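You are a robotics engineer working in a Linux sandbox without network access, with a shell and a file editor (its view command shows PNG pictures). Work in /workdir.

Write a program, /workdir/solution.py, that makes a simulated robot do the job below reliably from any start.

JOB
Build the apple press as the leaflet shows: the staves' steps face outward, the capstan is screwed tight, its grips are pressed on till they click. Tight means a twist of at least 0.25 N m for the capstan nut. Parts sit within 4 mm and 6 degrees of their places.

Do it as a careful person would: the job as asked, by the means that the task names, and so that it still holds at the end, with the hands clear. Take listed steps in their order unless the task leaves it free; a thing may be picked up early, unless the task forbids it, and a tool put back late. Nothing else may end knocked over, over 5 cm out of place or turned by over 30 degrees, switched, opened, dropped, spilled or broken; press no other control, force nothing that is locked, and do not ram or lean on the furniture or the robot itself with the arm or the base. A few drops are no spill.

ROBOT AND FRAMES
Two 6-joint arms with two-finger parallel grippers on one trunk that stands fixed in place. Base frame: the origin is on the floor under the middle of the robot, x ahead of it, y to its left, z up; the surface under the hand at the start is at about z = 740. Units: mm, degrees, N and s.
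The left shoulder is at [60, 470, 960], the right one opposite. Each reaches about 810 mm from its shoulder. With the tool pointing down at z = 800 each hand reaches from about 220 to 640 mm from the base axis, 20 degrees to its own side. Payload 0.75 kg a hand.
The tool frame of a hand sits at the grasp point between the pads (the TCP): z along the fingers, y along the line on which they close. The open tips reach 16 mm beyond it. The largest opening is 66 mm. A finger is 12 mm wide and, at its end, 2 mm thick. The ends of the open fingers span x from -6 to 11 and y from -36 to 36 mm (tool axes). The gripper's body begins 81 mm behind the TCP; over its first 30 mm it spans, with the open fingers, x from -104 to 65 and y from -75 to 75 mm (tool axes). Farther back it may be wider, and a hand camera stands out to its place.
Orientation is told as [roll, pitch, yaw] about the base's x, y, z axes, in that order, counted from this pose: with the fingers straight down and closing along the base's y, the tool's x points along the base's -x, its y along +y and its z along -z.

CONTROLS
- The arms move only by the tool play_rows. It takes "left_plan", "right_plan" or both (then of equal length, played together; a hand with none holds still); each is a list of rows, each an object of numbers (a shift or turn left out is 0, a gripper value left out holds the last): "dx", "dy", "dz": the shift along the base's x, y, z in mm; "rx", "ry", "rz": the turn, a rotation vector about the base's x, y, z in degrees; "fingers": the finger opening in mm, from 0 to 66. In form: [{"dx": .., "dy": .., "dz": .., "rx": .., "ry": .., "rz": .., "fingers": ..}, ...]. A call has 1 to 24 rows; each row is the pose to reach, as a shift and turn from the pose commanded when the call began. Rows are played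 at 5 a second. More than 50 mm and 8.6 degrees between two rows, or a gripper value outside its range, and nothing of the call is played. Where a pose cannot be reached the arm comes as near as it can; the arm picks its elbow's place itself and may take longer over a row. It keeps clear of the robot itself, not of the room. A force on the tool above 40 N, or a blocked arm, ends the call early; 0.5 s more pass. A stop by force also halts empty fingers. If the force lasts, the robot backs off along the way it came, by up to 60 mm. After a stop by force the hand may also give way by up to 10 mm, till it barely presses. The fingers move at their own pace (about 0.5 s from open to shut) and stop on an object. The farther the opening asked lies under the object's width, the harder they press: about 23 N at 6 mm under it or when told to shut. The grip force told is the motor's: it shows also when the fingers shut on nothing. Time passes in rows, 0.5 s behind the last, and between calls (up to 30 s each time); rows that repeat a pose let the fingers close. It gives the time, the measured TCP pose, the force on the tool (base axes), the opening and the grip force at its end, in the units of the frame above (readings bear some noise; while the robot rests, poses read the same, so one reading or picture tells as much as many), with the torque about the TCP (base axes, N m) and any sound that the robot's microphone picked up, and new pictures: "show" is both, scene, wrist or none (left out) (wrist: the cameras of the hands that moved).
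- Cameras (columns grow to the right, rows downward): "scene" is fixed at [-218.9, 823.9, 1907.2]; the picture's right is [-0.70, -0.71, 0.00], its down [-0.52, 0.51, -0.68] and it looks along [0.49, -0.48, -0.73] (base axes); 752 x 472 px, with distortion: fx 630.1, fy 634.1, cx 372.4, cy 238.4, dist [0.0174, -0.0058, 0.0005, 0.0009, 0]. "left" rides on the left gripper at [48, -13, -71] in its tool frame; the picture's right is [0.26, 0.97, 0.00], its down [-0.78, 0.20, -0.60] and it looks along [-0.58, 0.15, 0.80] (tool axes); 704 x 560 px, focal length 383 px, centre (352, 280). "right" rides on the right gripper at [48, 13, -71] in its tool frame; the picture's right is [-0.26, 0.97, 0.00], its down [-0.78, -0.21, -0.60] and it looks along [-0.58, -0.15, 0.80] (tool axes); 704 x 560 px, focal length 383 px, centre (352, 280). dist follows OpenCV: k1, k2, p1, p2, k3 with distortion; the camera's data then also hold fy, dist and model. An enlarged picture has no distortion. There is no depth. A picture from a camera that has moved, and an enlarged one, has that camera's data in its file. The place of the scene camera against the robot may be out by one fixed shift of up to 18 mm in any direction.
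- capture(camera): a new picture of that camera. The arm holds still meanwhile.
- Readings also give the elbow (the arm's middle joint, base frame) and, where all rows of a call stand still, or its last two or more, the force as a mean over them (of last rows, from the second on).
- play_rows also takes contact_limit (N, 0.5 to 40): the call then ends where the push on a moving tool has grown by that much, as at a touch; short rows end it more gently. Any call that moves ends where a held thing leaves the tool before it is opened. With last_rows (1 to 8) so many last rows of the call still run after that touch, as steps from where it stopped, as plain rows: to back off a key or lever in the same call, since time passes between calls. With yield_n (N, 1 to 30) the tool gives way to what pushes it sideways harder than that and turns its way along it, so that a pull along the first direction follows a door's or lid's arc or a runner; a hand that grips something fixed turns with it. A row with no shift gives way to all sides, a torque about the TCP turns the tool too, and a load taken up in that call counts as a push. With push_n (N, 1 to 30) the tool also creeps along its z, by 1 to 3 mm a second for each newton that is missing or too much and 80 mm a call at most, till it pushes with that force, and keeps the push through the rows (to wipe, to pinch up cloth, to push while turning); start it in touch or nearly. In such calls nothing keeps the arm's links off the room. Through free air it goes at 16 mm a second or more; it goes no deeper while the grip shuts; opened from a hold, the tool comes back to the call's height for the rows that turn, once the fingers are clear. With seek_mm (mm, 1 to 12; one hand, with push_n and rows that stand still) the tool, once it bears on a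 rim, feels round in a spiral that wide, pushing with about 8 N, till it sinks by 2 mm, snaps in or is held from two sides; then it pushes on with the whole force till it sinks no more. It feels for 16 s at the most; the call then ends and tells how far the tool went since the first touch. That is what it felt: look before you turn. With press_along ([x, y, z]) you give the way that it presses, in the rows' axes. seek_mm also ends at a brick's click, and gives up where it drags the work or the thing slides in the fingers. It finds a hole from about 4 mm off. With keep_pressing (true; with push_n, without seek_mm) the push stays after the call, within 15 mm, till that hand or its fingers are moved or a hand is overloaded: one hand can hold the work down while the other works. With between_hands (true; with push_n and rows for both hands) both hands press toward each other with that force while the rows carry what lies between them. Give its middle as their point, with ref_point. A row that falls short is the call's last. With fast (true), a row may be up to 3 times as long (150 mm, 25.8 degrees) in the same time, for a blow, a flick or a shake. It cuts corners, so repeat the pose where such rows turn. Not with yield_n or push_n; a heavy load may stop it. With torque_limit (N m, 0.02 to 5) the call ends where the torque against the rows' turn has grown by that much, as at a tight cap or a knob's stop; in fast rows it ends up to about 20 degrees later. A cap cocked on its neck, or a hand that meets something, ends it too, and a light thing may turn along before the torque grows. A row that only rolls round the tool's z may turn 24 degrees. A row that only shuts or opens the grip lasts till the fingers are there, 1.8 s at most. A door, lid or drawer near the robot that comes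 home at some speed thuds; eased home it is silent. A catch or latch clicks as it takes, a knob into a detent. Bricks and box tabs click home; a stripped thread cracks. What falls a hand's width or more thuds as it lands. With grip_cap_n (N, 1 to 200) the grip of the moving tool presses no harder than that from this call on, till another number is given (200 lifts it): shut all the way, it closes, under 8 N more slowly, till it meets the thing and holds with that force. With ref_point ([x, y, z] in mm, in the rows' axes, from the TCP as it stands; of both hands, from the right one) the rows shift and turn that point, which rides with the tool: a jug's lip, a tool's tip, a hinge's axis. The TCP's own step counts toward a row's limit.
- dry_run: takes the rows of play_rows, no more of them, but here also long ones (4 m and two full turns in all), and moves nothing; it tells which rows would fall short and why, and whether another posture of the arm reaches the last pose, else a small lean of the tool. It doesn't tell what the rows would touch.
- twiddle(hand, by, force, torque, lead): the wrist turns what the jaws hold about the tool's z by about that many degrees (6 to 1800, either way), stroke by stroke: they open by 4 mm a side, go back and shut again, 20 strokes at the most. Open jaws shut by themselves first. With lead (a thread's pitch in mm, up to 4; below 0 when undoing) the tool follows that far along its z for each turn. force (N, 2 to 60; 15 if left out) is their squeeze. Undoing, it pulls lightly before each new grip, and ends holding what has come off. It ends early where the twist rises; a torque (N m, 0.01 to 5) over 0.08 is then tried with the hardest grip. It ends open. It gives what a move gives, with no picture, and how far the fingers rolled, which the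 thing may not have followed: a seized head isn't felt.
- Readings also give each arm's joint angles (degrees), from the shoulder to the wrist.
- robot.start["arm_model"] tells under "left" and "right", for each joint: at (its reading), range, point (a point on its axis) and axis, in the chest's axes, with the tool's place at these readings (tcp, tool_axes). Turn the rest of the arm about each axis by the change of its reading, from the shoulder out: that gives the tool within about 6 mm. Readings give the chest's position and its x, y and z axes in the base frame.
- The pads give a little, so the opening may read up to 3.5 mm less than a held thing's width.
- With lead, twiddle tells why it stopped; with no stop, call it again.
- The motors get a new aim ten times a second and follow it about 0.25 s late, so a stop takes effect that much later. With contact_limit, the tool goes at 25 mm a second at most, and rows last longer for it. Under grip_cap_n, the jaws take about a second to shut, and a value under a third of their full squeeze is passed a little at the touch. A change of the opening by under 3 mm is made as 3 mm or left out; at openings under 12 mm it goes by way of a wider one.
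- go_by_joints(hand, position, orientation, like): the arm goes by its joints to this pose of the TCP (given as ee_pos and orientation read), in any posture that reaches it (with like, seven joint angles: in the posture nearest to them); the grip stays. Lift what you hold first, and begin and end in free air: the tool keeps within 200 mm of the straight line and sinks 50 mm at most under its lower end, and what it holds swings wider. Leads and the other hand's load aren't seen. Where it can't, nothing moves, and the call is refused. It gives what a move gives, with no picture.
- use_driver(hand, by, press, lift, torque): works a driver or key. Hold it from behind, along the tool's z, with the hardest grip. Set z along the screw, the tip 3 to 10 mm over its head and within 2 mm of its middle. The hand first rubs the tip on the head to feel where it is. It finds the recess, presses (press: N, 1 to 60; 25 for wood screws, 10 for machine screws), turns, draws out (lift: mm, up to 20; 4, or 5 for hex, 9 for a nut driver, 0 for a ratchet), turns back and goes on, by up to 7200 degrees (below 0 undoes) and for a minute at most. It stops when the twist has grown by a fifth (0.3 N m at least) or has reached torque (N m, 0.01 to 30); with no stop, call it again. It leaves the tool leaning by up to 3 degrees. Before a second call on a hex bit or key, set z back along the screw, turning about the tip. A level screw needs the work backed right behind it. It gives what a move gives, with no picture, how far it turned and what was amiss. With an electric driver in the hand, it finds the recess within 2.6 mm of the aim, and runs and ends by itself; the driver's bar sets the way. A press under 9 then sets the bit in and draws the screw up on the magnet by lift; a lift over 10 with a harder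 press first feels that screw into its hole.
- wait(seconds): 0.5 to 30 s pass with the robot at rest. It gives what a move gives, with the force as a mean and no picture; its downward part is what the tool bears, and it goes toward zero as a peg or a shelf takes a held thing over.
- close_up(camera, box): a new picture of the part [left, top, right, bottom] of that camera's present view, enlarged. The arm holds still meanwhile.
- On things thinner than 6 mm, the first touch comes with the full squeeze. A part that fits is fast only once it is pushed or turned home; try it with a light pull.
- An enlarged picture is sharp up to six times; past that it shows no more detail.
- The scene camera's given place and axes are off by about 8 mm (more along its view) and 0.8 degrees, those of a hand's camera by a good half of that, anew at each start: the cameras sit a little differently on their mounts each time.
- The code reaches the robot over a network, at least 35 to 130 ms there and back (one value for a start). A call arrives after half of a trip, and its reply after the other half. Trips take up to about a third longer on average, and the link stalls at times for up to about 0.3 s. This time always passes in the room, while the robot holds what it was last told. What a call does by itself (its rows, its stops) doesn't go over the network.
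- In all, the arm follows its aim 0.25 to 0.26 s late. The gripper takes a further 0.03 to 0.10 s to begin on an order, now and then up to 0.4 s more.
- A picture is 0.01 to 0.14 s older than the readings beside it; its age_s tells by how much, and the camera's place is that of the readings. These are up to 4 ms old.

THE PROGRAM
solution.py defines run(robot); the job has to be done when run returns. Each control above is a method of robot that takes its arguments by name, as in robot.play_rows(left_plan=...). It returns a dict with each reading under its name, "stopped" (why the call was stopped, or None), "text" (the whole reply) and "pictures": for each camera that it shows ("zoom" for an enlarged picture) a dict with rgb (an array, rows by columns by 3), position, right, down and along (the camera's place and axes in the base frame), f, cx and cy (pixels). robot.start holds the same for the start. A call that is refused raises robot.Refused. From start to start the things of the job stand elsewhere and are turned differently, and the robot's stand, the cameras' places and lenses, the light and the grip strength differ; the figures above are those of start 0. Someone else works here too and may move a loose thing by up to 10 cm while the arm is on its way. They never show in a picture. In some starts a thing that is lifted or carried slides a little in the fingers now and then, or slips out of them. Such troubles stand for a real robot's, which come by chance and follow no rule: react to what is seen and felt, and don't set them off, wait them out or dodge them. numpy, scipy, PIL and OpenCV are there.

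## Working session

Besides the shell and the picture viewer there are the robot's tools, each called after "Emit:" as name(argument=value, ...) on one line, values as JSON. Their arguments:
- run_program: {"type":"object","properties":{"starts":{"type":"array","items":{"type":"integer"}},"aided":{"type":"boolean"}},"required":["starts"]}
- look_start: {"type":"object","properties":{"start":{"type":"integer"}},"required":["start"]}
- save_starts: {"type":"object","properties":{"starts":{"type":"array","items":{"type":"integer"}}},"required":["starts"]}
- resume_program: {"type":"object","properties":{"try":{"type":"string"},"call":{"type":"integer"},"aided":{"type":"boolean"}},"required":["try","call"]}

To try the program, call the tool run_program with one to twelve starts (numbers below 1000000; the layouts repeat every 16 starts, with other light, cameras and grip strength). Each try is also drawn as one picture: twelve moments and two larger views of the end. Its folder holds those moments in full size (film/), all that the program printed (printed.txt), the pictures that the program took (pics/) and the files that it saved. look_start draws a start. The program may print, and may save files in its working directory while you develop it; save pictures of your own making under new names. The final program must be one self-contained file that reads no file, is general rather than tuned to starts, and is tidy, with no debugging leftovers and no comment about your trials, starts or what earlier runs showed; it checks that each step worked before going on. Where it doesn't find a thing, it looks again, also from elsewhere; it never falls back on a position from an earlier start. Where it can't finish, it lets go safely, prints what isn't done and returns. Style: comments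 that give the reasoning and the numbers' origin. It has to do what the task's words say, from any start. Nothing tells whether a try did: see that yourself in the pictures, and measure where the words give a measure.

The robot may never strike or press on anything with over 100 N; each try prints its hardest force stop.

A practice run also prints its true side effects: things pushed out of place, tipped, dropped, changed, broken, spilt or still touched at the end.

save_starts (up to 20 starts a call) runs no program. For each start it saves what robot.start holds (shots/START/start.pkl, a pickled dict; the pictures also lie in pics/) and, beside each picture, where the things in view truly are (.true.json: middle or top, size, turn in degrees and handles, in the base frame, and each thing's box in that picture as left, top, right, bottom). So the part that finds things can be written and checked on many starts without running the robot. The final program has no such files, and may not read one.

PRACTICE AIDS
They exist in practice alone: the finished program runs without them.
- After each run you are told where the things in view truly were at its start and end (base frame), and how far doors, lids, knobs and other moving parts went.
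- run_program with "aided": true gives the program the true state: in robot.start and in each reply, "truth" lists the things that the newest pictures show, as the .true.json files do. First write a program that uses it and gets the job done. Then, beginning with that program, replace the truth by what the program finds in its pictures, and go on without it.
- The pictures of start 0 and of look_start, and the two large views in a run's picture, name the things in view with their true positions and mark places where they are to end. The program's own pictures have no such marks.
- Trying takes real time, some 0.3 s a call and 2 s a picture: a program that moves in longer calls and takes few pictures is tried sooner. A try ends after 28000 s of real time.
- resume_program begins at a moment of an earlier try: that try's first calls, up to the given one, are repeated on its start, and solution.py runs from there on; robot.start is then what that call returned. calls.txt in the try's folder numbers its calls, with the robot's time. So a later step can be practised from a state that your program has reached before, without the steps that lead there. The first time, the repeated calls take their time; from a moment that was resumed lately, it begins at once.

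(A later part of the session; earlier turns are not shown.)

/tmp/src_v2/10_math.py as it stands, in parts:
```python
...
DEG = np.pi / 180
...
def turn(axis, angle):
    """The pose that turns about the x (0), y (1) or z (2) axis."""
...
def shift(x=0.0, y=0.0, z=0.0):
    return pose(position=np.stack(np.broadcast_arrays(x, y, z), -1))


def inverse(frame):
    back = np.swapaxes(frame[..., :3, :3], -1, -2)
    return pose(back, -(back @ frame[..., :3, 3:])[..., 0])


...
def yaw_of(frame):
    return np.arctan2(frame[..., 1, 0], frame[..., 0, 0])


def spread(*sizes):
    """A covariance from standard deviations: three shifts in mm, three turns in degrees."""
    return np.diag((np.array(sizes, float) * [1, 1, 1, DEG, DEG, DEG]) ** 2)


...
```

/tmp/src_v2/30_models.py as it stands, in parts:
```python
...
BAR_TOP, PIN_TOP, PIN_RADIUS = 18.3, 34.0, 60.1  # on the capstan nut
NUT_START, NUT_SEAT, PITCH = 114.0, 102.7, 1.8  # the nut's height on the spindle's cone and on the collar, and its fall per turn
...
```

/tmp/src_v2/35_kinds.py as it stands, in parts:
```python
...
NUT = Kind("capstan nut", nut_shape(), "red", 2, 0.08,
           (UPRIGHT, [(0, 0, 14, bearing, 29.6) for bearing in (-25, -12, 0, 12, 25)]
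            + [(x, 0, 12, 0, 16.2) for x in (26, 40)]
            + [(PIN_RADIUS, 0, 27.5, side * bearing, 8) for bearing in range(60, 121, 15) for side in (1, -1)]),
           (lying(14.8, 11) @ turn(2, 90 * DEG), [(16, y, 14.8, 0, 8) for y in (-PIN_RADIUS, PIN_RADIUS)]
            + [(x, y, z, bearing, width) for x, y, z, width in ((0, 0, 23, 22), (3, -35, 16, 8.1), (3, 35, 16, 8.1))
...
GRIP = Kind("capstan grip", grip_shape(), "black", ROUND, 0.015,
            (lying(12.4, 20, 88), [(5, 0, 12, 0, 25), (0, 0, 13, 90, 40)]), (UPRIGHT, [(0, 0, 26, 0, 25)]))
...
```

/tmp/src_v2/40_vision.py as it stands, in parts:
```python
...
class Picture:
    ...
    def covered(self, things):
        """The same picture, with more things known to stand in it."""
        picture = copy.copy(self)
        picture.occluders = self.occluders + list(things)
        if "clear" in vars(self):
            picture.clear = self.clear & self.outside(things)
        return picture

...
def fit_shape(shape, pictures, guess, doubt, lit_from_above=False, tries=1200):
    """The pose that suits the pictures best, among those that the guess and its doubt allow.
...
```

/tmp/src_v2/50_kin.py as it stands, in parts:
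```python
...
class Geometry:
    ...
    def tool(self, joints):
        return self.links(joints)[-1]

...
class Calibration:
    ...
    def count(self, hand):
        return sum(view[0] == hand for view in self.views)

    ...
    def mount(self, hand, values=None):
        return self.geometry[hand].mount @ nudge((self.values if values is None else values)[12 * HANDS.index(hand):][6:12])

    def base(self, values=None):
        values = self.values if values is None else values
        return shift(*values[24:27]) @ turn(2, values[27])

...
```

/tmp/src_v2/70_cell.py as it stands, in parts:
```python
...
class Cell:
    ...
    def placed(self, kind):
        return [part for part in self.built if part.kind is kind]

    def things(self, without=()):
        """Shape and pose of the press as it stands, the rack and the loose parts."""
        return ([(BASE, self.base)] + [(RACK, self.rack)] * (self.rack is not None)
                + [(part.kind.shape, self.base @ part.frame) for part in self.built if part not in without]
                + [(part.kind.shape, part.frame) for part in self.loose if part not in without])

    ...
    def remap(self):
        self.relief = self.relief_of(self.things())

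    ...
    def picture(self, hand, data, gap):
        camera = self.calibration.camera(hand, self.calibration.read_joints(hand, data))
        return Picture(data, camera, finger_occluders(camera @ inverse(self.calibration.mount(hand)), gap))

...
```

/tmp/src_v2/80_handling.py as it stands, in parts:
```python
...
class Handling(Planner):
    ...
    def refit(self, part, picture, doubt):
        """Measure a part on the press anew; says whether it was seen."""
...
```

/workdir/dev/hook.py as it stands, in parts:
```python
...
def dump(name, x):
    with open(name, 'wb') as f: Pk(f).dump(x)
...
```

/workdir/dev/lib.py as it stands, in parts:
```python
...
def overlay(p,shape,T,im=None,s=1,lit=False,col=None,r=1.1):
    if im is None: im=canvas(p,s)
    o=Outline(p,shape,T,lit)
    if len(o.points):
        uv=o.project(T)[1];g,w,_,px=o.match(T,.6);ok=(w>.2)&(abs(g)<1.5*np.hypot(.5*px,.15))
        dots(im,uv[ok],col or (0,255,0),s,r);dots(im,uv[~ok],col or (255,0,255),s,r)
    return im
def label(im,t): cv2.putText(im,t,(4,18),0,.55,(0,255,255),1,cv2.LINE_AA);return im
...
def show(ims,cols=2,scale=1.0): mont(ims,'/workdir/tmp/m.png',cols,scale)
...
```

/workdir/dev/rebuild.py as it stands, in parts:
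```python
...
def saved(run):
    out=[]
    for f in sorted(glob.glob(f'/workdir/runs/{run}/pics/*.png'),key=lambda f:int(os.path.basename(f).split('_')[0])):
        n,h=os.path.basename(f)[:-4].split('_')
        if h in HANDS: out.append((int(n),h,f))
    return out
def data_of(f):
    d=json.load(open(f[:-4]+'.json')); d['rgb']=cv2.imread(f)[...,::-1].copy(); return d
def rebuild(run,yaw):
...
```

View /workdir/tmp/m.png

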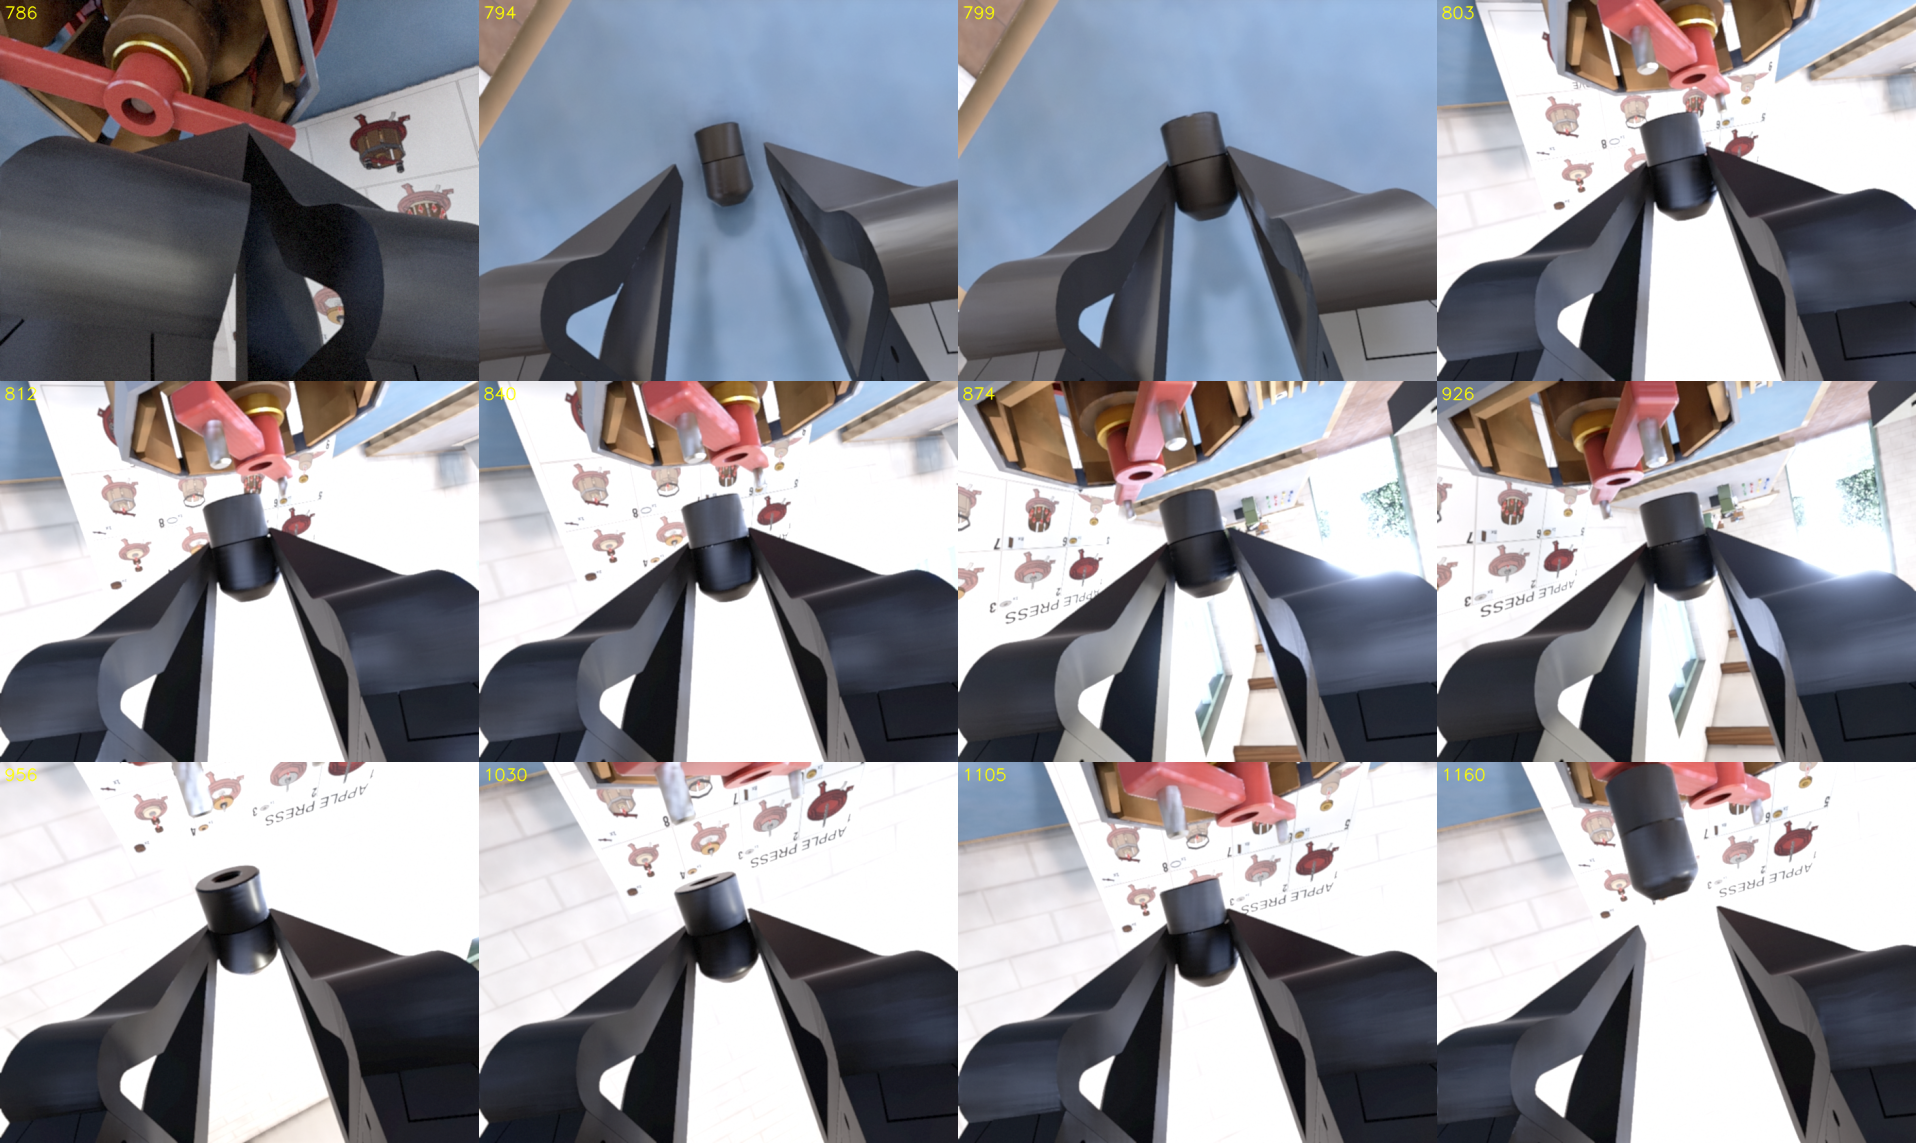

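```bash
cd /workdir; cat src/40_vision.py | sed -n 1,273p; grep -n "PIN_\|GRIP" src/30_models.py src/35_kinds.py
```

```text
# ---------------------------------------------------------------- pictures

# Each paint's colour less the table's, which takes out the light and the camera's cast, and
# how widely it scatters: red over green, blue over green, brightness.
PAINTS = {"table": ((0, 0, -0.2), (0.06, 0.06, 0.45)),
          "steel": ((0.27, -0.25, 0.35), (0.07, 0.08, 0.4)),
          "iron": ((0.22, -0.15, -0.2), (0.055, 0.07, 0.4)),
          "black": ((0.33, -0.27, -1.35), (0.11, 0.11, 0.42)),
          "pale wood": ((0.51, -0.62, 0.05), (0.09, 0.11, 0.4)),
          "dark wood": ((0.61, -0.6, -0.55), (0.12, 0.15, 0.5)),
          "any wood": ((0.56, -0.66, -0.5), (0.14, 0.17, 0.8)),
          "brass": ((0.52, -1.15, -0.1), (0.15, 0.24, 0.7)),
          "red": ((1.25, -0.38, -0.6), (0.24, 0.14, 0.6))}


class Image:
    """The colours of a picture, at half its size."""

    def __init__(self, rgb):
        self.rgb = rgb
        # Red over green, blue over green and brightness, all as logarithms; shade leaves the first two alone.
        red, green, blue = cv2.split(np.log(cv2.pyrDown(rgb.astype(np.float32)) + 6))
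        self.colour = cv2.merge([red - green, blue - green, (red + green + blue) / 3])
        # The table is the one blue thing in view.
        colours = self.colour[::2, ::2].reshape(-1, 3)
        colours = colours[colours[:, 2] >= min(3.9, colours[:, 2].max())]
        blueness = colours[:, 1] - colours[:, 0]
        self.table_colour = np.median(colours[blueness > np.quantile(blueness, 0.95) - 0.15], 0)

    def colours(self, pixels):
        return sample(self.colour, pixels / 2)

    def suits(self, paint, pixels):
        """How well the colour at these pixels suits a paint, from 0 to 1."""
        mean, scatter = PAINTS[paint]
        return np.clip(2.8 - norm((self.colours(pixels) - self.table_colour - mean) / scatter), 0, 1)

    def painted(self, paint, pixels):
        """The same, but anything other than the table's colour counts half for a part, since a glint hides any paint."""
        table = self.suits("table", pixels)
        return table if paint == "table" else np.maximum(self.suits(paint, pixels), 0.5 - 0.5 * table)


class Edges:
    """The edges in an image."""

    DIRECTIONS = 12

    def __init__(self, image):
        # The root of the colour, in which grain is as strong in light as in shade.
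        self.tone = np.sqrt(cv2.GaussianBlur(image.rgb.astype(np.float32), (0, 0), 0.8) + 15) / 5
        slopes = [cv2.Sobel(self.tone, -1, *order, scale=1 / 8) for order in ((1, 0), (0, 1))]
        steepest = np.argmax(slopes[0] ** 2 + slopes[1] ** 2, 2)[..., None]
        across, down = (np.take_along_axis(slope, steepest, 2)[..., 0] for slope in slopes)
        # The least slope that stands out of the grain.
        self.faint = max(0.008, 4 * float(np.quantile(np.hypot(across, down)[::4, ::4], 0.3)))
        whole = ((slope * 2e4).clip(-3e4, 3e4).astype(np.int16) for slope in (across, down))
        self.found = cv2.Canny(*whole, 2e4 * self.faint, 3.5e4 * self.faint, L2gradient=True) > 0
        self.headings = np.arctan2(down[self.found], across[self.found])

    def distances(self, period, wanted=True):
        """Quarter pixels to the nearest wanted edge, per direction in which it brightens; with a period of half a turn, either way."""
        maps = []
        for heading in np.arange(0, period - 0.01, 2 * np.pi / self.DIRECTIONS):
            empty = np.ones(self.found.shape, bool)
            empty[self.found] = abs(wrap(self.headings - heading, period)) > 24 * DEG
            empty = (empty | np.logical_not(wanted)).astype(np.uint8)
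            maps.append((cv2.distanceTransform(empty, cv2.DIST_L2, 3).clip(0, 63) * 4).astype(np.uint8))
        return np.array(maps)

    @cached_property
    def directed(self):
        return self.distances(2 * np.pi)


edges_of = lru_cache(5)(Edges)  # they take much memory, so only the latest are kept


class Picture:
    """A camera's picture, with the camera's pose and what else stood in its view."""

    def __init__(self, data, frame, occluders=()):
        self.image, self.focal = Image(data["rgb"]), data["f"]
        # The given centre counts from the picture's corner, array indices from a pixel's middle.
        self.centre = np.array([data["cx"], data["cy"]]) - 0.5
        self.size = np.array(data["rgb"].shape[1::-1])
        self.frame, self.occluders = frame, list(occluders)

    @property
    def eye(self):
        return self.frame[:3, 3]

    def covered(self, things):
        """The same picture, with more things known to stand in it."""
        picture = copy.copy(self)
        picture.occluders = self.occluders + list(things)
        if "clear" in vars(self):
            picture.clear = self.clear & self.outside(things)
        return picture

    @cached_property
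    def clear(self):
        return self.outside(self.occluders)

    def outside(self, things):
        """A mask of the pixels that lie well clear of these things."""
        mask = np.ones(self.size[::-1], np.uint8)
        for shape, frame in things:
            local = place(inverse(self.frame) @ frame, shape.faces)
            facing = (dot(face_normals(local), local[:, 0]) < 0) & (local[..., 2].min(1) > 1)
            for face in self.pixels(local[facing]).clip(-2e4, 2e4).round().astype(np.int32):
                cv2.fillConvexPoly(mask, face, 0)
        return cv2.erode(mask, np.ones((7, 7), np.uint8), borderValue=0)

    def pixels(self, local):
        return self.centre + self.focal * local[..., :2] / np.maximum(local[..., 2:], 1)

    def project(self, points):
        return self.pixels(place(inverse(self.frame), points))

    def holds(self, pixels, margin=2):
        return ((pixels >= margin) & (pixels <= self.size - 1 - margin)).all(-1)

    def sees(self, points):
        seen = self.holds(self.project(points))
        for shape, frame in self.occluders:
            back = inverse(frame)
            seen[seen] = ~shape.hides(place(back, self.frame[None, :3, 3])[0], place(back, points[seen]))
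        return seen


def sample(image, pixels):
    """An image's values at a two-dimensional array of pixels."""
    pixels = pixels.astype(np.float32)
    return cv2.remap(image, pixels[..., 0], pixels[..., 1], cv2.INTER_LINEAR, borderMode=cv2.BORDER_REPLICATE)


# ---------------------------------------------------------------- fitting a shape to pictures

class Outline:
    """The edge samples of a shape that a picture should show when the shape is at a pose."""

    def __init__(self, picture, shape, frame, lit_from_above=False):
        self.picture = picture
        eye = place(inverse(frame), picture.frame[None, :3, 3])[0]
        points, tangents, left, right = shape.edges.transpose(1, 0, 2)
        toward = unit(eye - points)
        left_seen, right_seen = dot(left, toward) > 0, dot(right, toward) > 0
        convex = dot(np.cross(left, right), tangents) > 0
        contour = (left_seen != right_seen) & convex
        crease = left_seen & right_seen & convex & (dot(left, right) < 0.85)
        # Between faces of one paint the one that looks up more is the brighter, and an
        # upward face is brighter than the hollow behind it.
        lift = np.where(left_seen, left[:, 2], 0.3) - np.where(right_seen, right[:, 2], 0.3)
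        sign = np.sign(lift) * (abs(lift) > 0.25) * lit_from_above
        if lit_from_above:
            crease &= abs(lift) > 0.6
        keep = (contour | crease) & (abs(dot(tangents, toward)) < 0.97)
        keep[keep] = picture.sees(place(frame, points[keep]))
        keep[keep] = ~shape.hides(eye, points[keep], 0.2)
        self.points, self.tangents, self.sign = points[keep], tangents[keep], sign[keep]
        self.contour = contour[keep]

    def project(self, frames, chosen=slice(None)):
        """Camera coordinates, pixels and the pixel direction to each edge's left."""
        to_camera = inverse(self.picture.frame) @ frames
        local = place(to_camera, self.points[chosen])
        heading = self.tangents[chosen] @ np.swapaxes(to_camera[..., :3, :3], -1, -2)
        along = unit(heading[..., :2] * local[..., 2:] - local[..., :2] * heading[..., 2:])
        return local, self.picture.pixels(local), along[..., ::-1] * [1, -1]

    def rough_scores(self, frames, slack):
        """For many poses, the number of samples with a like edge within slack mm."""
        picture, stride = self.picture, len(self.points) // 140 + 1
        chosen = slice(RANDOM.integers(stride), None, stride)
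        local, pixels, normals = self.project(frames, chosen)
        sign, count, maps = self.sign[chosen], Edges.DIRECTIONS, edges_of(picture.image).directed
        heading = np.arctan2(normals[..., 1], normals[..., 0]) + np.pi * (sign < 0)
        layer = np.round(heading * count / (2 * np.pi)).astype(int)
        column, row = np.moveaxis(np.round(pixels.clip(0, picture.size - 1)).astype(int), -1, 0)
        distance = np.minimum(maps[layer % count, row, column], maps[(layer + count // 2 * (sign == 0)) % count, row, column])
        near = np.maximum(1 - distance / 4 / np.clip(slack * picture.focal / local[..., 2], 1.5, 60), 0)
        return stride * np.where(picture.holds(pixels, 0), near, 0.3).sum(-1)

    def match(self, frame, slack):
        """Per sample: the gap in mm to the best edge within slack mm, its weight, and how a pose step closes it."""
        picture, edges = self.picture, edges_of(self.picture.image)
        local, pixels, normals = self.project(frame)
        scale = picture.focal / local[:, 2]
        reach = np.clip(slack * scale, 1.8, 30)
        offsets = np.arange(-np.ceil(reach.max()) - 1.5, np.ceil(reach.max()) + 1.6, 0.5)
        line = pixels[:, None] + normals[:, None] * offsets[:, None]
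        beside = normals[:, None, ::-1] * [1.6, -1.6]
        profile = sum(sample(edges.tone, line + k * beside) for k in range(-2, 3)) / 5
        change = profile[:, 2:] - profile[:, :-2]
        slope = np.where(self.sign[:, None] == 0, abs(change).max(2), (change * self.sign[:, None, None]).max(2))
        before, slope, after, offsets = slope[:, :-2], slope[:, 1:-1], slope[:, 2:], offsets[2:-2]
        faint = 0.014 + 0.3 * edges.faint  # the wood's figure, and what the mean along the edge leaves of the grain
        strength = np.maximum(slope - faint, 0)
        strength = strength / (strength + 2 * faint) * ((slope >= before) & (slope > after))
        best = np.argmax(strength * np.maximum(1 - (offsets / (1.2 * reach[:, None])) ** 2, 0), 1)
        rows = np.arange(len(best))
        # In the tone a strong edge lies toward its dark side, so it is placed by the light itself.
        light = profile[rows[:, None], best[:, None] + np.arange(5), abs(change[rows, best + 1]).argmax(1)[:, None]] ** 3
        (a, b, c), weight = abs(light[:, 2:] - light[:, :-2]).T, strength[rows, best]
        gap = offsets[best] + np.clip(0.25 * (a - c) / np.minimum(a - 2 * b + c, -0.05 * b - 1e-9), -0.9, 0.9)
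        pull = np.c_[normals, -dot(normals, local[:, :2]) / local[:, 2]] @ picture.frame[:3, :3].T @ frame[:3, :3]
        weight = weight * (abs(gap) < 1.2 * reach) * picture.holds(pixels)
        return gap / scale, weight, np.c_[pull, np.cross(self.points, pull)], 1 / scale


class Fit:
    """A fitted pose, its covariance, and how many of the samples in view found their edge."""

    def __init__(self, frame, covariance, found, count):
        self.frame, self.covariance, self.found, self.count = frame, covariance, found, count
        self.share = found / max(count, 1)
        self.surplus = found - 0.3 * count  # over chance; unlike the share, it doesn't favour a pose that shows fewer edges


def refine(shape, pictures, frame, guess, doubt, slacks=(1.5, 1.0, 0.6, 0.6), lit_from_above=False):
    """Gauss-Newton on the gaps between a shape's edges and the pictures', held to a guess by its doubt."""
    prior = np.linalg.inv(doubt)
    outlines = [Outline(picture, shape, frame, lit_from_above) for picture in pictures]
    outlines = [outline for outline in outlines if len(outline.points)]
    if not outlines:
        return Fit(guess, doubt, 0, 0)
    for slack in slacks:
        gap, weight, pull, pixel = (np.concatenate(item) for item in zip(*(o.match(frame, slack) for o in outlines)))
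        # An edge is placed to half a pixel, a model's edge to some 0.15 mm.
        noise = np.hypot(0.5 * pixel, 0.15)
        away, step = step_of(inverse(guess) @ frame), np.zeros(6)
        for _ in range(4):
            trust = weight / (1 + ((gap - pull @ step) / np.maximum(noise, slack / 3)) ** 2) ** 2
            # Neighbouring samples share their errors, so each counts as a quarter.
            weighted = pull.T * (trust / noise ** 2 / 4)
            information = weighted @ pull + prior
            step = np.linalg.solve(information, weighted @ gap - prior @ away)
        frame = frame @ nudge(step)
    found = (np.minimum(2 * weight, 1) * np.exp(-0.5 * ((gap - pull @ step) / (1.5 * noise)) ** 2)).sum()
    return Fit(frame, np.linalg.inv(information), found, len(gap))


def fit_shape(shape, pictures, guess, doubt, lit_from_above=False, tries=1200):
    """The pose that suits the pictures best, among those that the guess and its doubt allow.

    Poses drawn from the doubt are scored, and the best few bred with ever less spread and
    slack; those that still differ are refined.
    """
    root = np.linalg.cholesky(doubt)
    sway = np.sqrt(np.trace(doubt[:3, :3]) + np.trace(doubt[3:, 3:]) * shape.radius ** 2 / 3)
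    best, width = np.zeros((1, 6)), 1.2
    while sway * width > 0.8:
        draws = np.r_[best, best[RANDOM.integers(len(best), size=tries)] + width * RANDOM.normal(size=(tries, 6))]
        outlines = [Outline(picture, shape, guess @ nudge(root @ best[0]), lit_from_above) for picture in pictures]
        frames = guess @ nudge(draws @ root.T)
        scores = sum(outline.rough_scores(frames, max(1.0, sway * width / 2.5)) for outline in outlines)
        scores = scores * (1 - 0.002 * dot(draws, draws))
        best, width = distinct(draws[np.argsort(-scores)], width / 2, 24), width * 0.55
    fits = [refine(shape, pictures, guess @ nudge(root @ draw), guess, doubt, lit_from_above=lit_from_above)
            for draw in np.r_[distinct(best, 1.0 / sway, 4), np.zeros((1, 6))]]
    return max(fits, key=lambda fit: fit.found * np.sqrt(fit.share))


def distinct(ranked, apart, count):
    """The first few of ranked points that lie apart from each other."""
    chosen = []
    while len(ranked) and len(chosen) < count:
        chosen.append(ranked[0])
        ranked = ranked[norm(ranked - ranked[0]) > apart]
    return np.array(chosen)
src/30_models.py:12:BAR_TOP, PIN_TOP, PIN_RADIUS = 18.3, 34.0, 60.1  # on the capstan nut
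src/30_models.py:14:GRIP_TOP = 40.2
src/30_models.py:55:    pin = lathe([(4, BAR_TOP), (4, PIN_TOP - 0.8), (3.2, PIN_TOP), (0, PIN_TOP)], 24, 2.0).moved(shift(PIN_RADIUS))
src/30_models.py:63:                  (12, 35), (7, GRIP_TOP), (0, GRIP_TOP)], 32, 2.0)
src/35_kinds.py:119:            + [(PIN_RADIUS, 0, 27.5, side * bearing, 8) for bearing in range(60, 121, 15) for side in (1, -1)]),
src/35_kinds.py:120:           (lying(14.8, 11) @ turn(2, 90 * DEG), [(16, y, 14.8, 0, 8) for y in (-PIN_RADIUS, PIN_RADIUS)]
src/35_kinds.py:123:GRIP = Kind("capstan grip", grip_shape(), "black", ROUND, 0.015,
src/35_kinds.py:126:PAINT_OF = {BASE: "red", **{kind.shape: kind.paint for kind in (STRAINER, HOOP, COLLAR, NUT, GRIP)}}  # all else is wooden
```

```bash
cd /workdir; cat > /tmp/e.py <<'E'
from rebuild import *
import rebuild as R
run='054_start112'
c=R.rebuild(run,-133); print(); print(c.base, c.calibration.count('left'), c.calibration.count('right'))
c.built=[p for p in c.built if p.kind is not GRIP]; c.remap(); c.shots=deque(maxlen=60); dump('/workdir/tmp/ck_s112.pkl',c)
S={k:(h,f) for k,h,f in saved(run)}
nut=c.placed(NUT)[0]
h,f=S[786]; p=c.picture(h,data_of(f),0); print(c.refit(nut,p,spread(.5,.5,2,1,1,10)),yaw_of(nut.frame)/DEG,nut.frame[:3,3])
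held=None; ims=[]
for k in (803,808,812,818,823,829,834,840,874,882,891,899,906,918,926,1105,1113,1121,1133,1146,1150):
    h,f=S[k]; p=c.picture(h,data_of(f),22); tool=p.frame@inverse(c.calibration.mount(h))
    if k in (803,874,1105):
        pin=c.base@nut.frame@shift(PIN_RADIUS,0,BAR_TOP); guess=shift(z=34)@pin; dbt=spread(6,6,6,6,6,.1)
    else: guess=tool@held; dbt=spread(2,2,2,3,3,.1)
    g=fit_shape(GRIP.shape,[p.covered(c.things())],guess,dbt,tries=4000); held=inverse(tool)@g.frame
    pc=p.covered([(GRIP.shape,g.frame)])
    guess=c.base@shift(z=NUT_SEAT)@turn(2,yaw_of(nut.frame))
    n1=fit_shape(NUT.shape,[pc.covered(c.things([nut]))],guess,spread(2,2,2,1,1,2.5))
    n2=fit_shape(NUT.shape,[pc.covered(c.things([nut]))],guess,spread(5,5,4,2,2,5),tries=5000)
    rel=lambda n:(inverse(n.frame@shift(PIN_RADIUS,0,BAR_TOP))@g.frame)
    print(k,'grip %.2f/%d'%(g.share,g.count),held[:3,3],'| nut %.2f/%d'%(n1.share,n1.count),(inverse(c.base)@n1.frame)[:3,3],'%.1f'%(yaw_of(inverse(c.base)@n1.frame)/DEG),rel(n1)[:3,3],'| wide %.2f/%d'%(n2.share,n2.count),(inverse(c.base)@n2.frame)[:3,3],'%.1f'%(yaw_of(inverse(c.base)@n2.frame)/DEG),rel(n2)[:3,3],rel(n2)[:2,2]/DEG)
    if k in (803,812,840,874,926,1105):
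        im=overlay(pc.covered(c.things([nut])),NUT.shape,n1.frame,s=2); im=overlay(p,GRIP.shape,g.frame,im,s=2)
        ims.append(label(im[:680,380:1060].copy(),str(k)))
show(ims,3,.9)
E
dev/x /tmp/e.py | tail -28
```

```text
8 left True; 12 left True; 17 left True; 23 left True; 25 left True; 29 left True; 31 left True; 38 right True; 44 right True; 48 right True; 54 right True; 58 right True; 60 right True; 63 right True; 67 right False; 72 left False; 74 left True; 78 right False; 81 right False; 85 right True; 87 right True; 94 left True; 
[[  1.     0.01   0.   479.82]
 [ -0.01   1.     0.   146.79]
 [  0.     0.     1.   791.28]
 [  0.     0.     0.     1.  ]] 9 9
True -130.89753083546833 [  0.88   0.58 102.37]
803 grip 0.74/100 [23.04  0.41 20.07] | nut 0.67/286 [  1.27   0.3  102.48] -129.8 [-5.35 -0.9  35.05] | wide 0.67/281 [  1.33   0.32 102.45] -129.7 [-5.32 -0.71 35.1 ] [-1.88  0.69]
808 grip 0.77/100 [23.    0.47 20.11] | nut 0.67/284 [  1.1    0.19 102.59] -129.6 [-4.91  1.63 31.86] | wide 0.66/285 [  2.16   1.26 102.14] -129.5 [-3.5   0.96 32.42] [-0.31  0.45]
812 grip 0.78/100 [23.09  0.47 19.88] | nut 0.68/283 [  1.12   0.31 102.39] -129.6 [-4.22  1.24 29.11] | wide 0.67/284 [  1.89   1.   102.08] -129.5 [-3.21  0.77 29.46] [-0.82 -0.42]
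818 grip 0.79/99 [23.26  0.56 19.58] | nut 0.74/283 [  1.47   0.26 102.35] -129.8 [-5.33  0.02 29.26] | wide 0.73/284 [  2.01   0.66 102.18] -129.7 [-4.71 -0.21 29.47] [-0.3   0.71]
823 grip 0.78/100 [23.39  0.59 19.33] | nut 0.68/284 [  1.74   1.03 102.08] -129.5 [-5.86 -0.59 28.34] | wide 0.69/279 [  2.18   1.37 101.94] -129.5 [-5.36 -0.82 28.53] [-0.62  0.19]
829 grip 0.74/100 [23.46  0.64 19.21] | nut 0.71/282 [  1.4    0.52 102.39] -129.6 [-4.43  0.69 29.62] | wide 0.72/281 [  1.88   1.07 102.2 ] -129.6 [-3.73  0.29 29.86] [-0.42 -0.09]
834 grip 0.74/100 [23.49  0.61 19.08] | nut 0.68/278 [  1.45   0.22 102.53] -130.0 [-6.33  1.02 29.69] | wide 0.68/280 [  1.58   0.3  102.49] -130.0 [-6.2   0.96 29.75] [-0.56  0.54]
840 grip 0.74/100 [23.65  0.68 18.78] | nut 0.67/276 [  0.09  -0.4  102.66] -129.7 [-7.38  1.31 30.29] | wide 0.66/277 [  0.06  -0.46 102.68] -129.7 [-7.46  1.39 30.28] [-0.24  0.62]
874 grip 0.81/103 [23.55 -0.36 22.18] | nut 0.69/279 [  1.1    0.69 102.43] -129.8 [-6.81 -1.78 34.45] | wide 0.68/280 [  1.37   0.98 102.36] -130.0 [-6.49 -1.67 34.61] [3.52 0.82]
882 grip 0.78/102 [23.58 -0.05 21.74] | nut 0.68/287 [  1.13   0.78 102.53] -129.8 [-6.11 -2.44 30.18] | wide 0.69/282 [  1.26   0.9  102.47] -129.8 [-5.96 -2.31 30.27] [2.34 1.03]
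891 grip 0.72/102 [23.8   0.06 21.59] | nut 0.68/284 [  0.99   0.78 102.49] -129.8 [-6.16 -1.85 29.47] | wide 0.68/289 [  1.4    1.34 102.27] -129.8 [-5.55 -1.51 29.8 ] [1.28 0.62]
899 grip 0.79/102 [23.95  0.23 21.17] | nut 0.65/288 [  0.74   0.8  102.59] -129.6 [-5.94 -2.28 27.98] | wide 0.65/288 [  0.96   1.1  102.45] -129.6 [-5.59 -2.05 28.15] [-0.16  0.62]
906 grip 0.77/101 [24.11  0.24 20.77] | nut 0.69/286 [  1.01   0.68 102.56] -129.6 [-5.62 -2.88 30.19] | wide 0.70/285 [  1.23   0.98 102.42] -129.7 [-5.28 -2.69 30.38] [-0.19 -0.05]
918 grip 0.73/102 [23.39  0.63 20.55] | nut 0.71/278 [  0.89   0.2  102.73] -129.7 [-7.2  -5.14 30.66] | wide 0.71/278 [  1.01   0.36 102.69] -129.8 [-7.03 -5.07 30.74] [2.08 1.65]
926 grip 0.70/101 [23.55  0.61 20.21] | nut 0.69/284 [  1.08   0.48 102.51] -129.7 [-5.44 -3.3  28.49] | wide 0.69/284 [  1.24   0.68 102.45] -129.7 [-5.22 -3.16 28.59] [2.28 1.18]
1105 grip 0.42/104 [32.26  3.67  7.21] | nut 0.68/261 [  0.27   0.04 102.79] -129.9 [ 1.81 -2.63 27.56] | wide 0.67/270 [  0.25  -0.37 102.87] -129.9 [ 1.51 -2.23 27.47] [2.35 0.33]
1113 grip 0.74/160 [25.32  1.53 12.39] | nut 0.63/266 [ -0.11  -0.06 102.33] -129.8 [-2.26  0.91 30.23] | wide 0.64/263 [ -0.19  -0.13 102.27] -129.9 [-2.26  1.02 30.16] [-1.95  2.22]
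1121 grip 0.89/159 [24.44  0.77 14.29] | nut 0.69/263 [  0.57   0.27 102.53] -129.9 [-2.36  1.89 30.82] | wide 0.69/262 [  1.     0.47 102.45] -129.8 [-1.96  1.48 30.94] [-1.6   0.79]
1133 grip 0.90/160 [23.79  0.61 14.94] | nut 0.70/252 [ -0.13  -0.26 102.55] -130.0 [-4.73  3.73 31.9 ] | wide 0.70/255 [ -0.11  -0.28 102.56] -130.0 [-4.75  3.79 31.9 ] [-0.46  0.58]
1146 grip 0.87/160 [23.43  0.47 15.24] | nut 0.68/253 [  0.18  -0.17 102.46] -129.9 [-4.83  3.48 31.55] | wide 0.69/251 [  0.4   -0.08 102.42] -129.8 [-4.63  3.31 31.6 ] [-0.07  0.22]
1150 grip 0.84/159 [23.1   0.28 15.53] | nut 0.70/259 [  0.64   0.24 102.47] -129.7 [-4.96  3.2  29.76] | wide 0.70/263 [ -0.01  -0.12 102.6 ] -129.9 [-5.65  3.86 29.6 ] [0.01 0.25]
```

View /workdir/tmp/m.png

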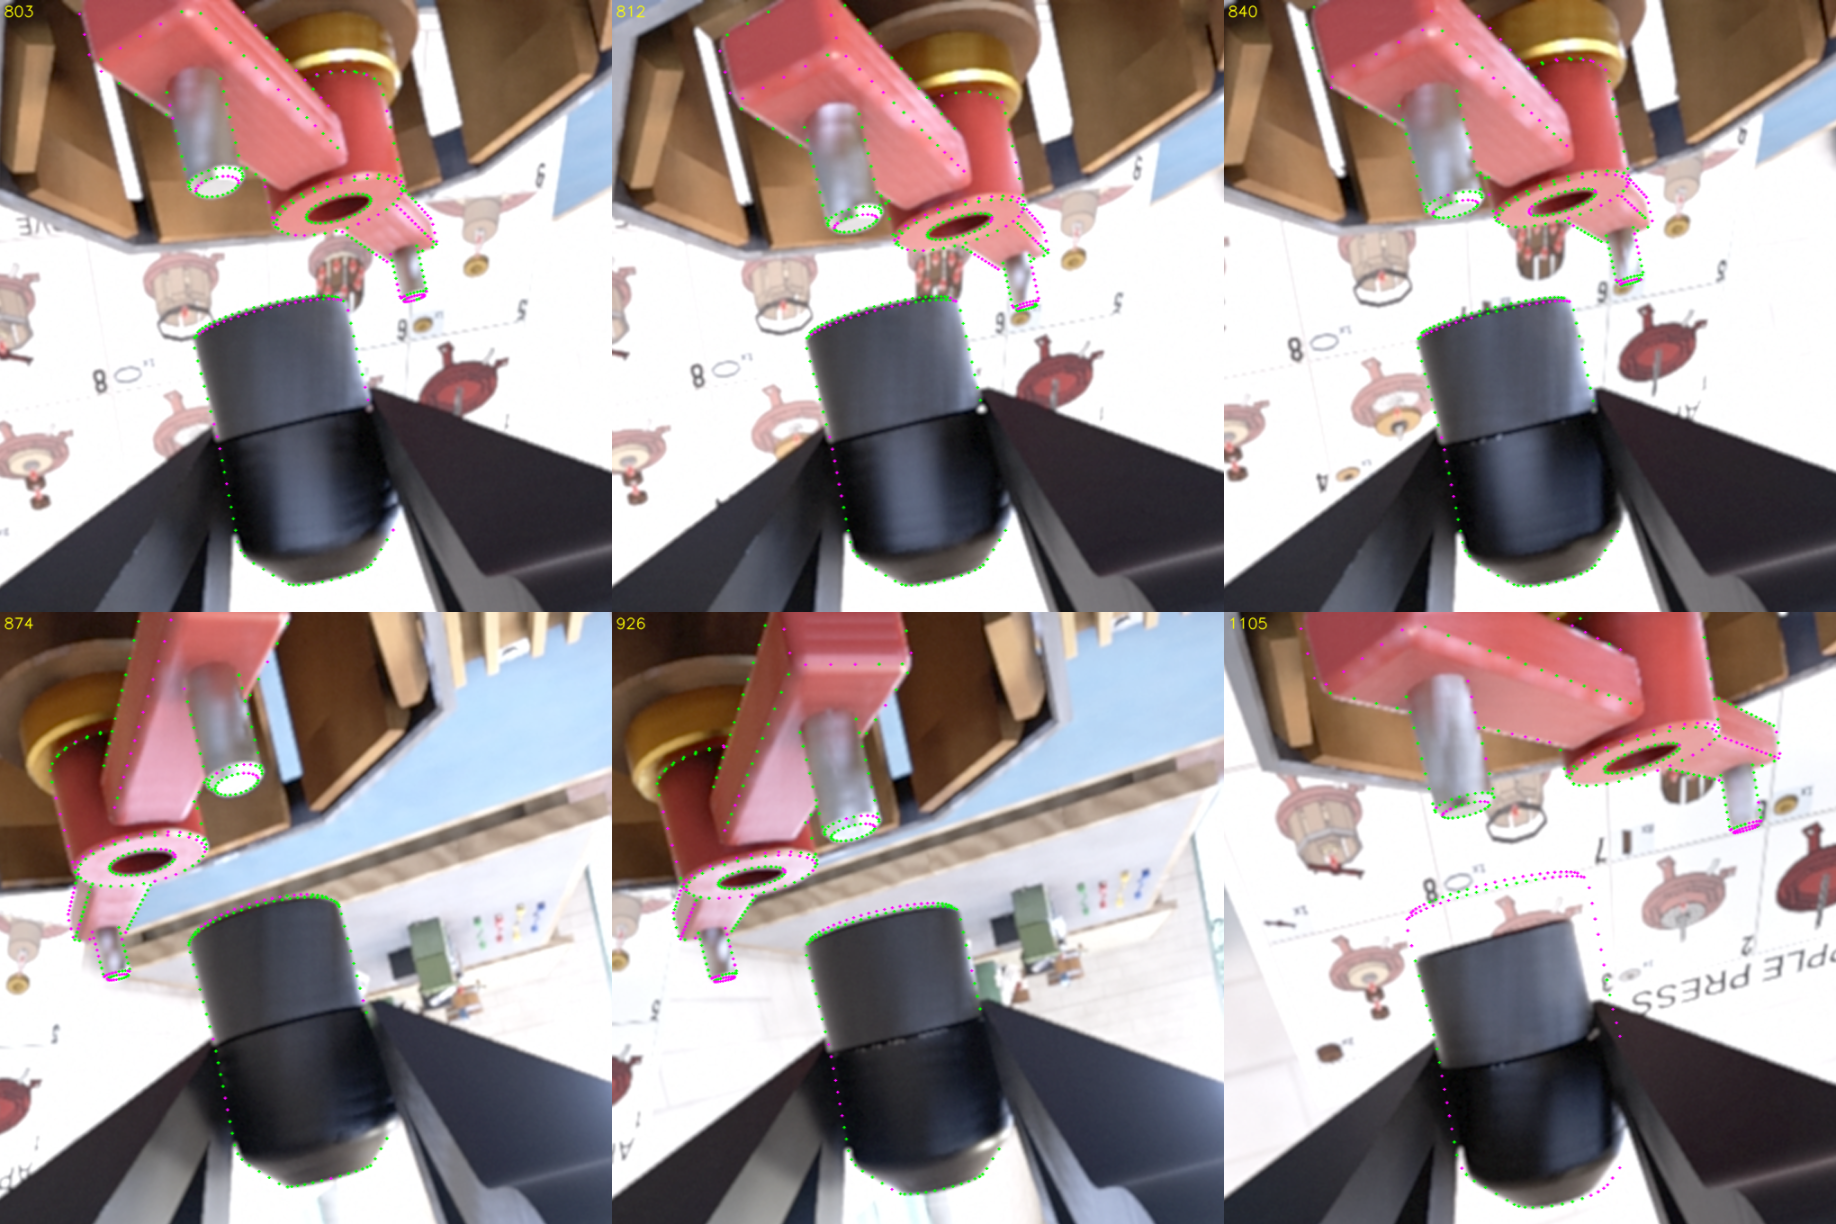

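```bash
cd /workdir; ls runs/054_start112 | head; sed -n 1,75p src/35_kinds.py; sed -n 118,126p src/35_kinds.py; sed -n 58,66p src/30_models.py; cat src/50_kin.py | sed -n 60,133p
```

```text
calls.txt
film
film.png
pics
printed.txt
solution.py


# ---------------------------------------------------------------- kinds of parts

TOOL_DOWN = np.diag([-1.0, 1, -1, 1])
ROUND = 24  # a round part counts as having this many like sides
LEANS = np.arange(-70, 71, 10) * DEG
UPRIGHT = np.eye(4)
MAP_STEP = 3.0
TIP = np.array([1.25, 0, 16])  # between the fingers' ends, in tool axes
PAD = TIP - [0, 0, 4]


class Kind:
    """A kind of part: how it looks, how it may lie and where it may then be pinched.

    Each way of lying, the usual one first, is the part's pose on a table and a list of
    pinches. A pinch is (x, y, z) of the point between the pads, the bearing in degrees of
    the line on which they close, counted from y, and the part's width there.
    """

    def __init__(self, name, shape, paint, sides, mass, *ways):
        self.name, self.shape, self.paint, self.sides, self.mass, self.ways = name, shape, paint, sides, mass, ways
        self.rests = np.array([rest for rest, _ in ways])
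        self.likes = turn(2, np.arange(sides) * 2 * np.pi / sides)
        self.points, self.normals = shape.surface(5.0)
        self.skin = KDTree(shape.surface(1.5)[0])
        # Half turns about its middle leave it in much the same space. Those that don't leave it looking the same are its flips.
        self.halves = shift(*shape.middle) @ np.array([turn(axis, np.pi) for axis in range(3)]) @ shift(*-shape.middle)
        self.reversible = self.skin.query(place(self.halves[0], self.points))[0].max() < 1.5
        self.flips = np.r_[[UPRIGHT], self.halves[:0 if self.reversible else 3 if sides == 1 else 1]]

    def plain(self, frame):
        """Of the poses in which the part looks just the same, the one that is most like its ways of lying."""
        if self.reversible and frame[2, 2] < 0:
            frame = frame @ self.halves[0]
        if self.sides == ROUND:
            return frame @ turn(2, np.arctan2(-frame[2, 1], -frame[2, 0]))
        return frame @ self.likes[(self.rests[:, 2, :3] @ (frame[2, :3] @ self.likes[:, :3, :3]).T).max(0).argmax()]

    def astray(self, frame, places):
        """How far the part lies at its worst from each of some places; a round part's spin doesn't count."""
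        marks = self.points if self.sides < ROUND else self.shape.middle + np.outer([-1, 1], UP) * self.shape.radius
        return norm(place(frame, marks) - place(places, marks)).max(-1)

    def is_level(self, frame):
        return angle_between(self.rests[:, 2, :3], frame[2, :3]).min() < 3 * DEG

    def levelled(self, frame, height):
        """The most like pose in which the part lies on a level floor."""
        rest = self.rests[angle_between(self.rests[:, 2, :3], frame[2, :3]).argmin()]
        level = turn(2, yaw_of(frame @ inverse(rest))) @ rest
        return shift(*((frame - level) @ np.r_[self.shape.middle, 1])[:2], height) @ level

    @cached_property
    def grasps(self):
        """Tool poses in the part's frame, each pinch leaning by steps about its line; the widths; and a cost for the risky ones.

        A leaning finger bites with its lower corner, so that it reaches about 5 mm under the pinch at any lean.
        A heavy part that is held far from its middle may sag in the fingers, or more easily swing about their closing line.
        """
        corner, middle = shift(3 * np.clip(LEANS / (20 * DEG), -1, 1)), self.shape.middle[None]
        frames, widths, costs = [], [], []
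        for rest, pinches in self.ways:
            for x, y, z, bearing, width in pinches:
                pinch = inverse(rest) @ shift(x, y, z) @ turn(2, bearing * DEG)
                frames.append(pinch @ TOOL_DOWN @ turn(1, LEANS) @ corner @ shift(*-PAD))
                widths.append(width)
                costs.append(0.6 * (rest is not self.ways[0][0]) + (self.mass * place(inverse(pinch), middle)[0]) ** 2 @ [0.16, 0.04, 0])
        return np.concatenate(frames), np.repeat(widths, len(LEANS)), np.repeat(costs - min(costs), len(LEANS))

    @cached_property
    def footprints(self):
        """Per way of lying, the height of its upper side and its pattern from above at each yaw."""
        result = []
            + [(x, 0, 12, 0, 16.2) for x in (26, 40)]
            + [(PIN_RADIUS, 0, 27.5, side * bearing, 8) for bearing in range(60, 121, 15) for side in (1, -1)]),
           (lying(14.8, 11) @ turn(2, 90 * DEG), [(16, y, 14.8, 0, 8) for y in (-PIN_RADIUS, PIN_RADIUS)]
            + [(x, y, z, bearing, width) for x, y, z, width in ((0, 0, 23, 22), (3, -35, 16, 8.1), (3, 35, 16, 8.1))
               for bearing in (90, 270)]))
GRIP = Kind("capstan grip", grip_shape(), "black", ROUND, 0.015,
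            (lying(12.4, 20, 88), [(5, 0, 12, 0, 25), (0, 0, 13, 90, 40)]), (UPRIGHT, [(0, 0, 26, 0, 25)]))
FULL_RACK = Kind("stave rack", sum((STAVE.shape.moved(frame) for frame in RACK_PLACES), RACK), "any wood", 1, 0, (UPRIGHT, []))
PAINT_OF = {BASE: "red", **{kind.shape: kind.paint for kind in (STRAINER, HOOP, COLLAR, NUT, GRIP)}}  # all else is wooden


def grip_shape():
    """A grip with its hole down and its tapered, closed end up."""
    return lathe([(0, 17), (4.2, 17), (4.2, 1.3), (5.5, 0), (11.3, 0), (12, 0.7), (11.9, 16.5), (12.8, 33),
                  (12, 35), (7, GRIP_TOP), (0, GRIP_TOP)], 32, 2.0)


def finger_shape():
    Each joint reads wrong by a constant of a few degrees, and each camera sits a few
    millimetres off its stated place. Views of the base from many postures give both.
    """

    def __init__(self, geometry, base_guess):
        self.geometry, self.views = geometry, []
        # Per hand six joint offsets and the camera's shift and turn; then the base's place and yaw.
        self.guess = np.r_[np.zeros(24), base_guess, 0]
        self.doubt = np.r_[np.tile(np.r_[np.array([1.5, 0.8, 0.8, 2.5, 2.2, 2.5]) * DEG, [3.0] * 3, [0.3 * DEG] * 3], 2), 25, 25, 3, 8 * DEG]
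        self.values, self.covariance = self.guess.copy(), np.diag(self.doubt ** 2)

    def expect(self, spot):
        self.guess[24:26] = self.values[24:26] = spot[:2]

    def count(self, hand):
        return sum(view[0] == hand for view in self.views)

    def forget(self, hand):
        self.views = [view for view in self.views if view[0] != hand]
        self.solve()

    def offsets(self, hand, values=None):
        return (self.values if values is None else values)[12 * HANDS.index(hand):][:6]

    def mount(self, hand, values=None):
        return self.geometry[hand].mount @ nudge((self.values if values is None else values)[12 * HANDS.index(hand):][6:12])

    def base(self, values=None):
        values = self.values if values is None else values
        return shift(*values[24:27]) @ turn(2, values[27])

    def read_joints(self, hand, data):
        """The joint readings at which a picture was taken."""
        return self.geometry[hand].joints(read_camera(data) @ inverse(self.geometry[hand].mount))

    def camera(self, hand, readings, values=None):
        return self.geometry[hand].tool(readings + self.offsets(hand, values)) @ self.mount(hand, values)

    def base_doubt(self, hand, readings):
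        """How far the base may seem to lie from its place in a picture, as a covariance."""
        def seen(values):
            return inverse(self.camera(hand, readings, values)) @ self.base(values)

        back = inverse(seen(self.values))
        slopes = np.stack([step_of(back @ seen(self.values + 1e-4 * row)) / 1e-4 for row in np.eye(28)], -1)
        return slopes @ self.covariance @ np.swapaxes(slopes, -1, -2) + spread(0.4, 0.4, 0.4, 0.1, 0.1, 0.1)

    def add(self, hand, readings, base_in_camera, covariance):
        """Take in a view and throw out the one that then fits worst, if it fits badly; says whether all were kept."""
        whiten = np.linalg.inv(np.linalg.cholesky(covariance + spread(0.15, 0.15, 0.15, 0.04, 0.04, 0.04)))
        self.views.append((hand, readings, base_in_camera, whiten))
        self.solve()
        misfits = norm(self.misfits(self.values))
        if misfits.max() < 7:
            return True
        del self.views[misfits.argmax()]
        self.solve()
        return False

    def misfits(self, values):
        """Per view, how far the base seems off its place, in standard deviations."""
        result = np.zeros((len(self.views), 6))
        for hand in HANDS:
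            own = [k for k, view in enumerate(self.views) if view[0] == hand]
            if own:
                readings, seen, whiten = (np.array([self.views[k][item] for k in own]) for item in (1, 2, 3))
                steps = step_of(inverse(self.camera(hand, readings, values) @ seen) @ self.base(values))
                result[own] = (whiten @ steps[..., None])[..., 0]
        return result

    def solve(self):
        solution = least_squares(lambda values: np.r_[self.misfits(values).ravel(), (values - self.guess) / self.doubt],
                                 self.values, x_scale=self.doubt, method="lm")
        self.values, self.covariance = solution.x, np.linalg.inv(solution.jac.T @ solution.jac)
```

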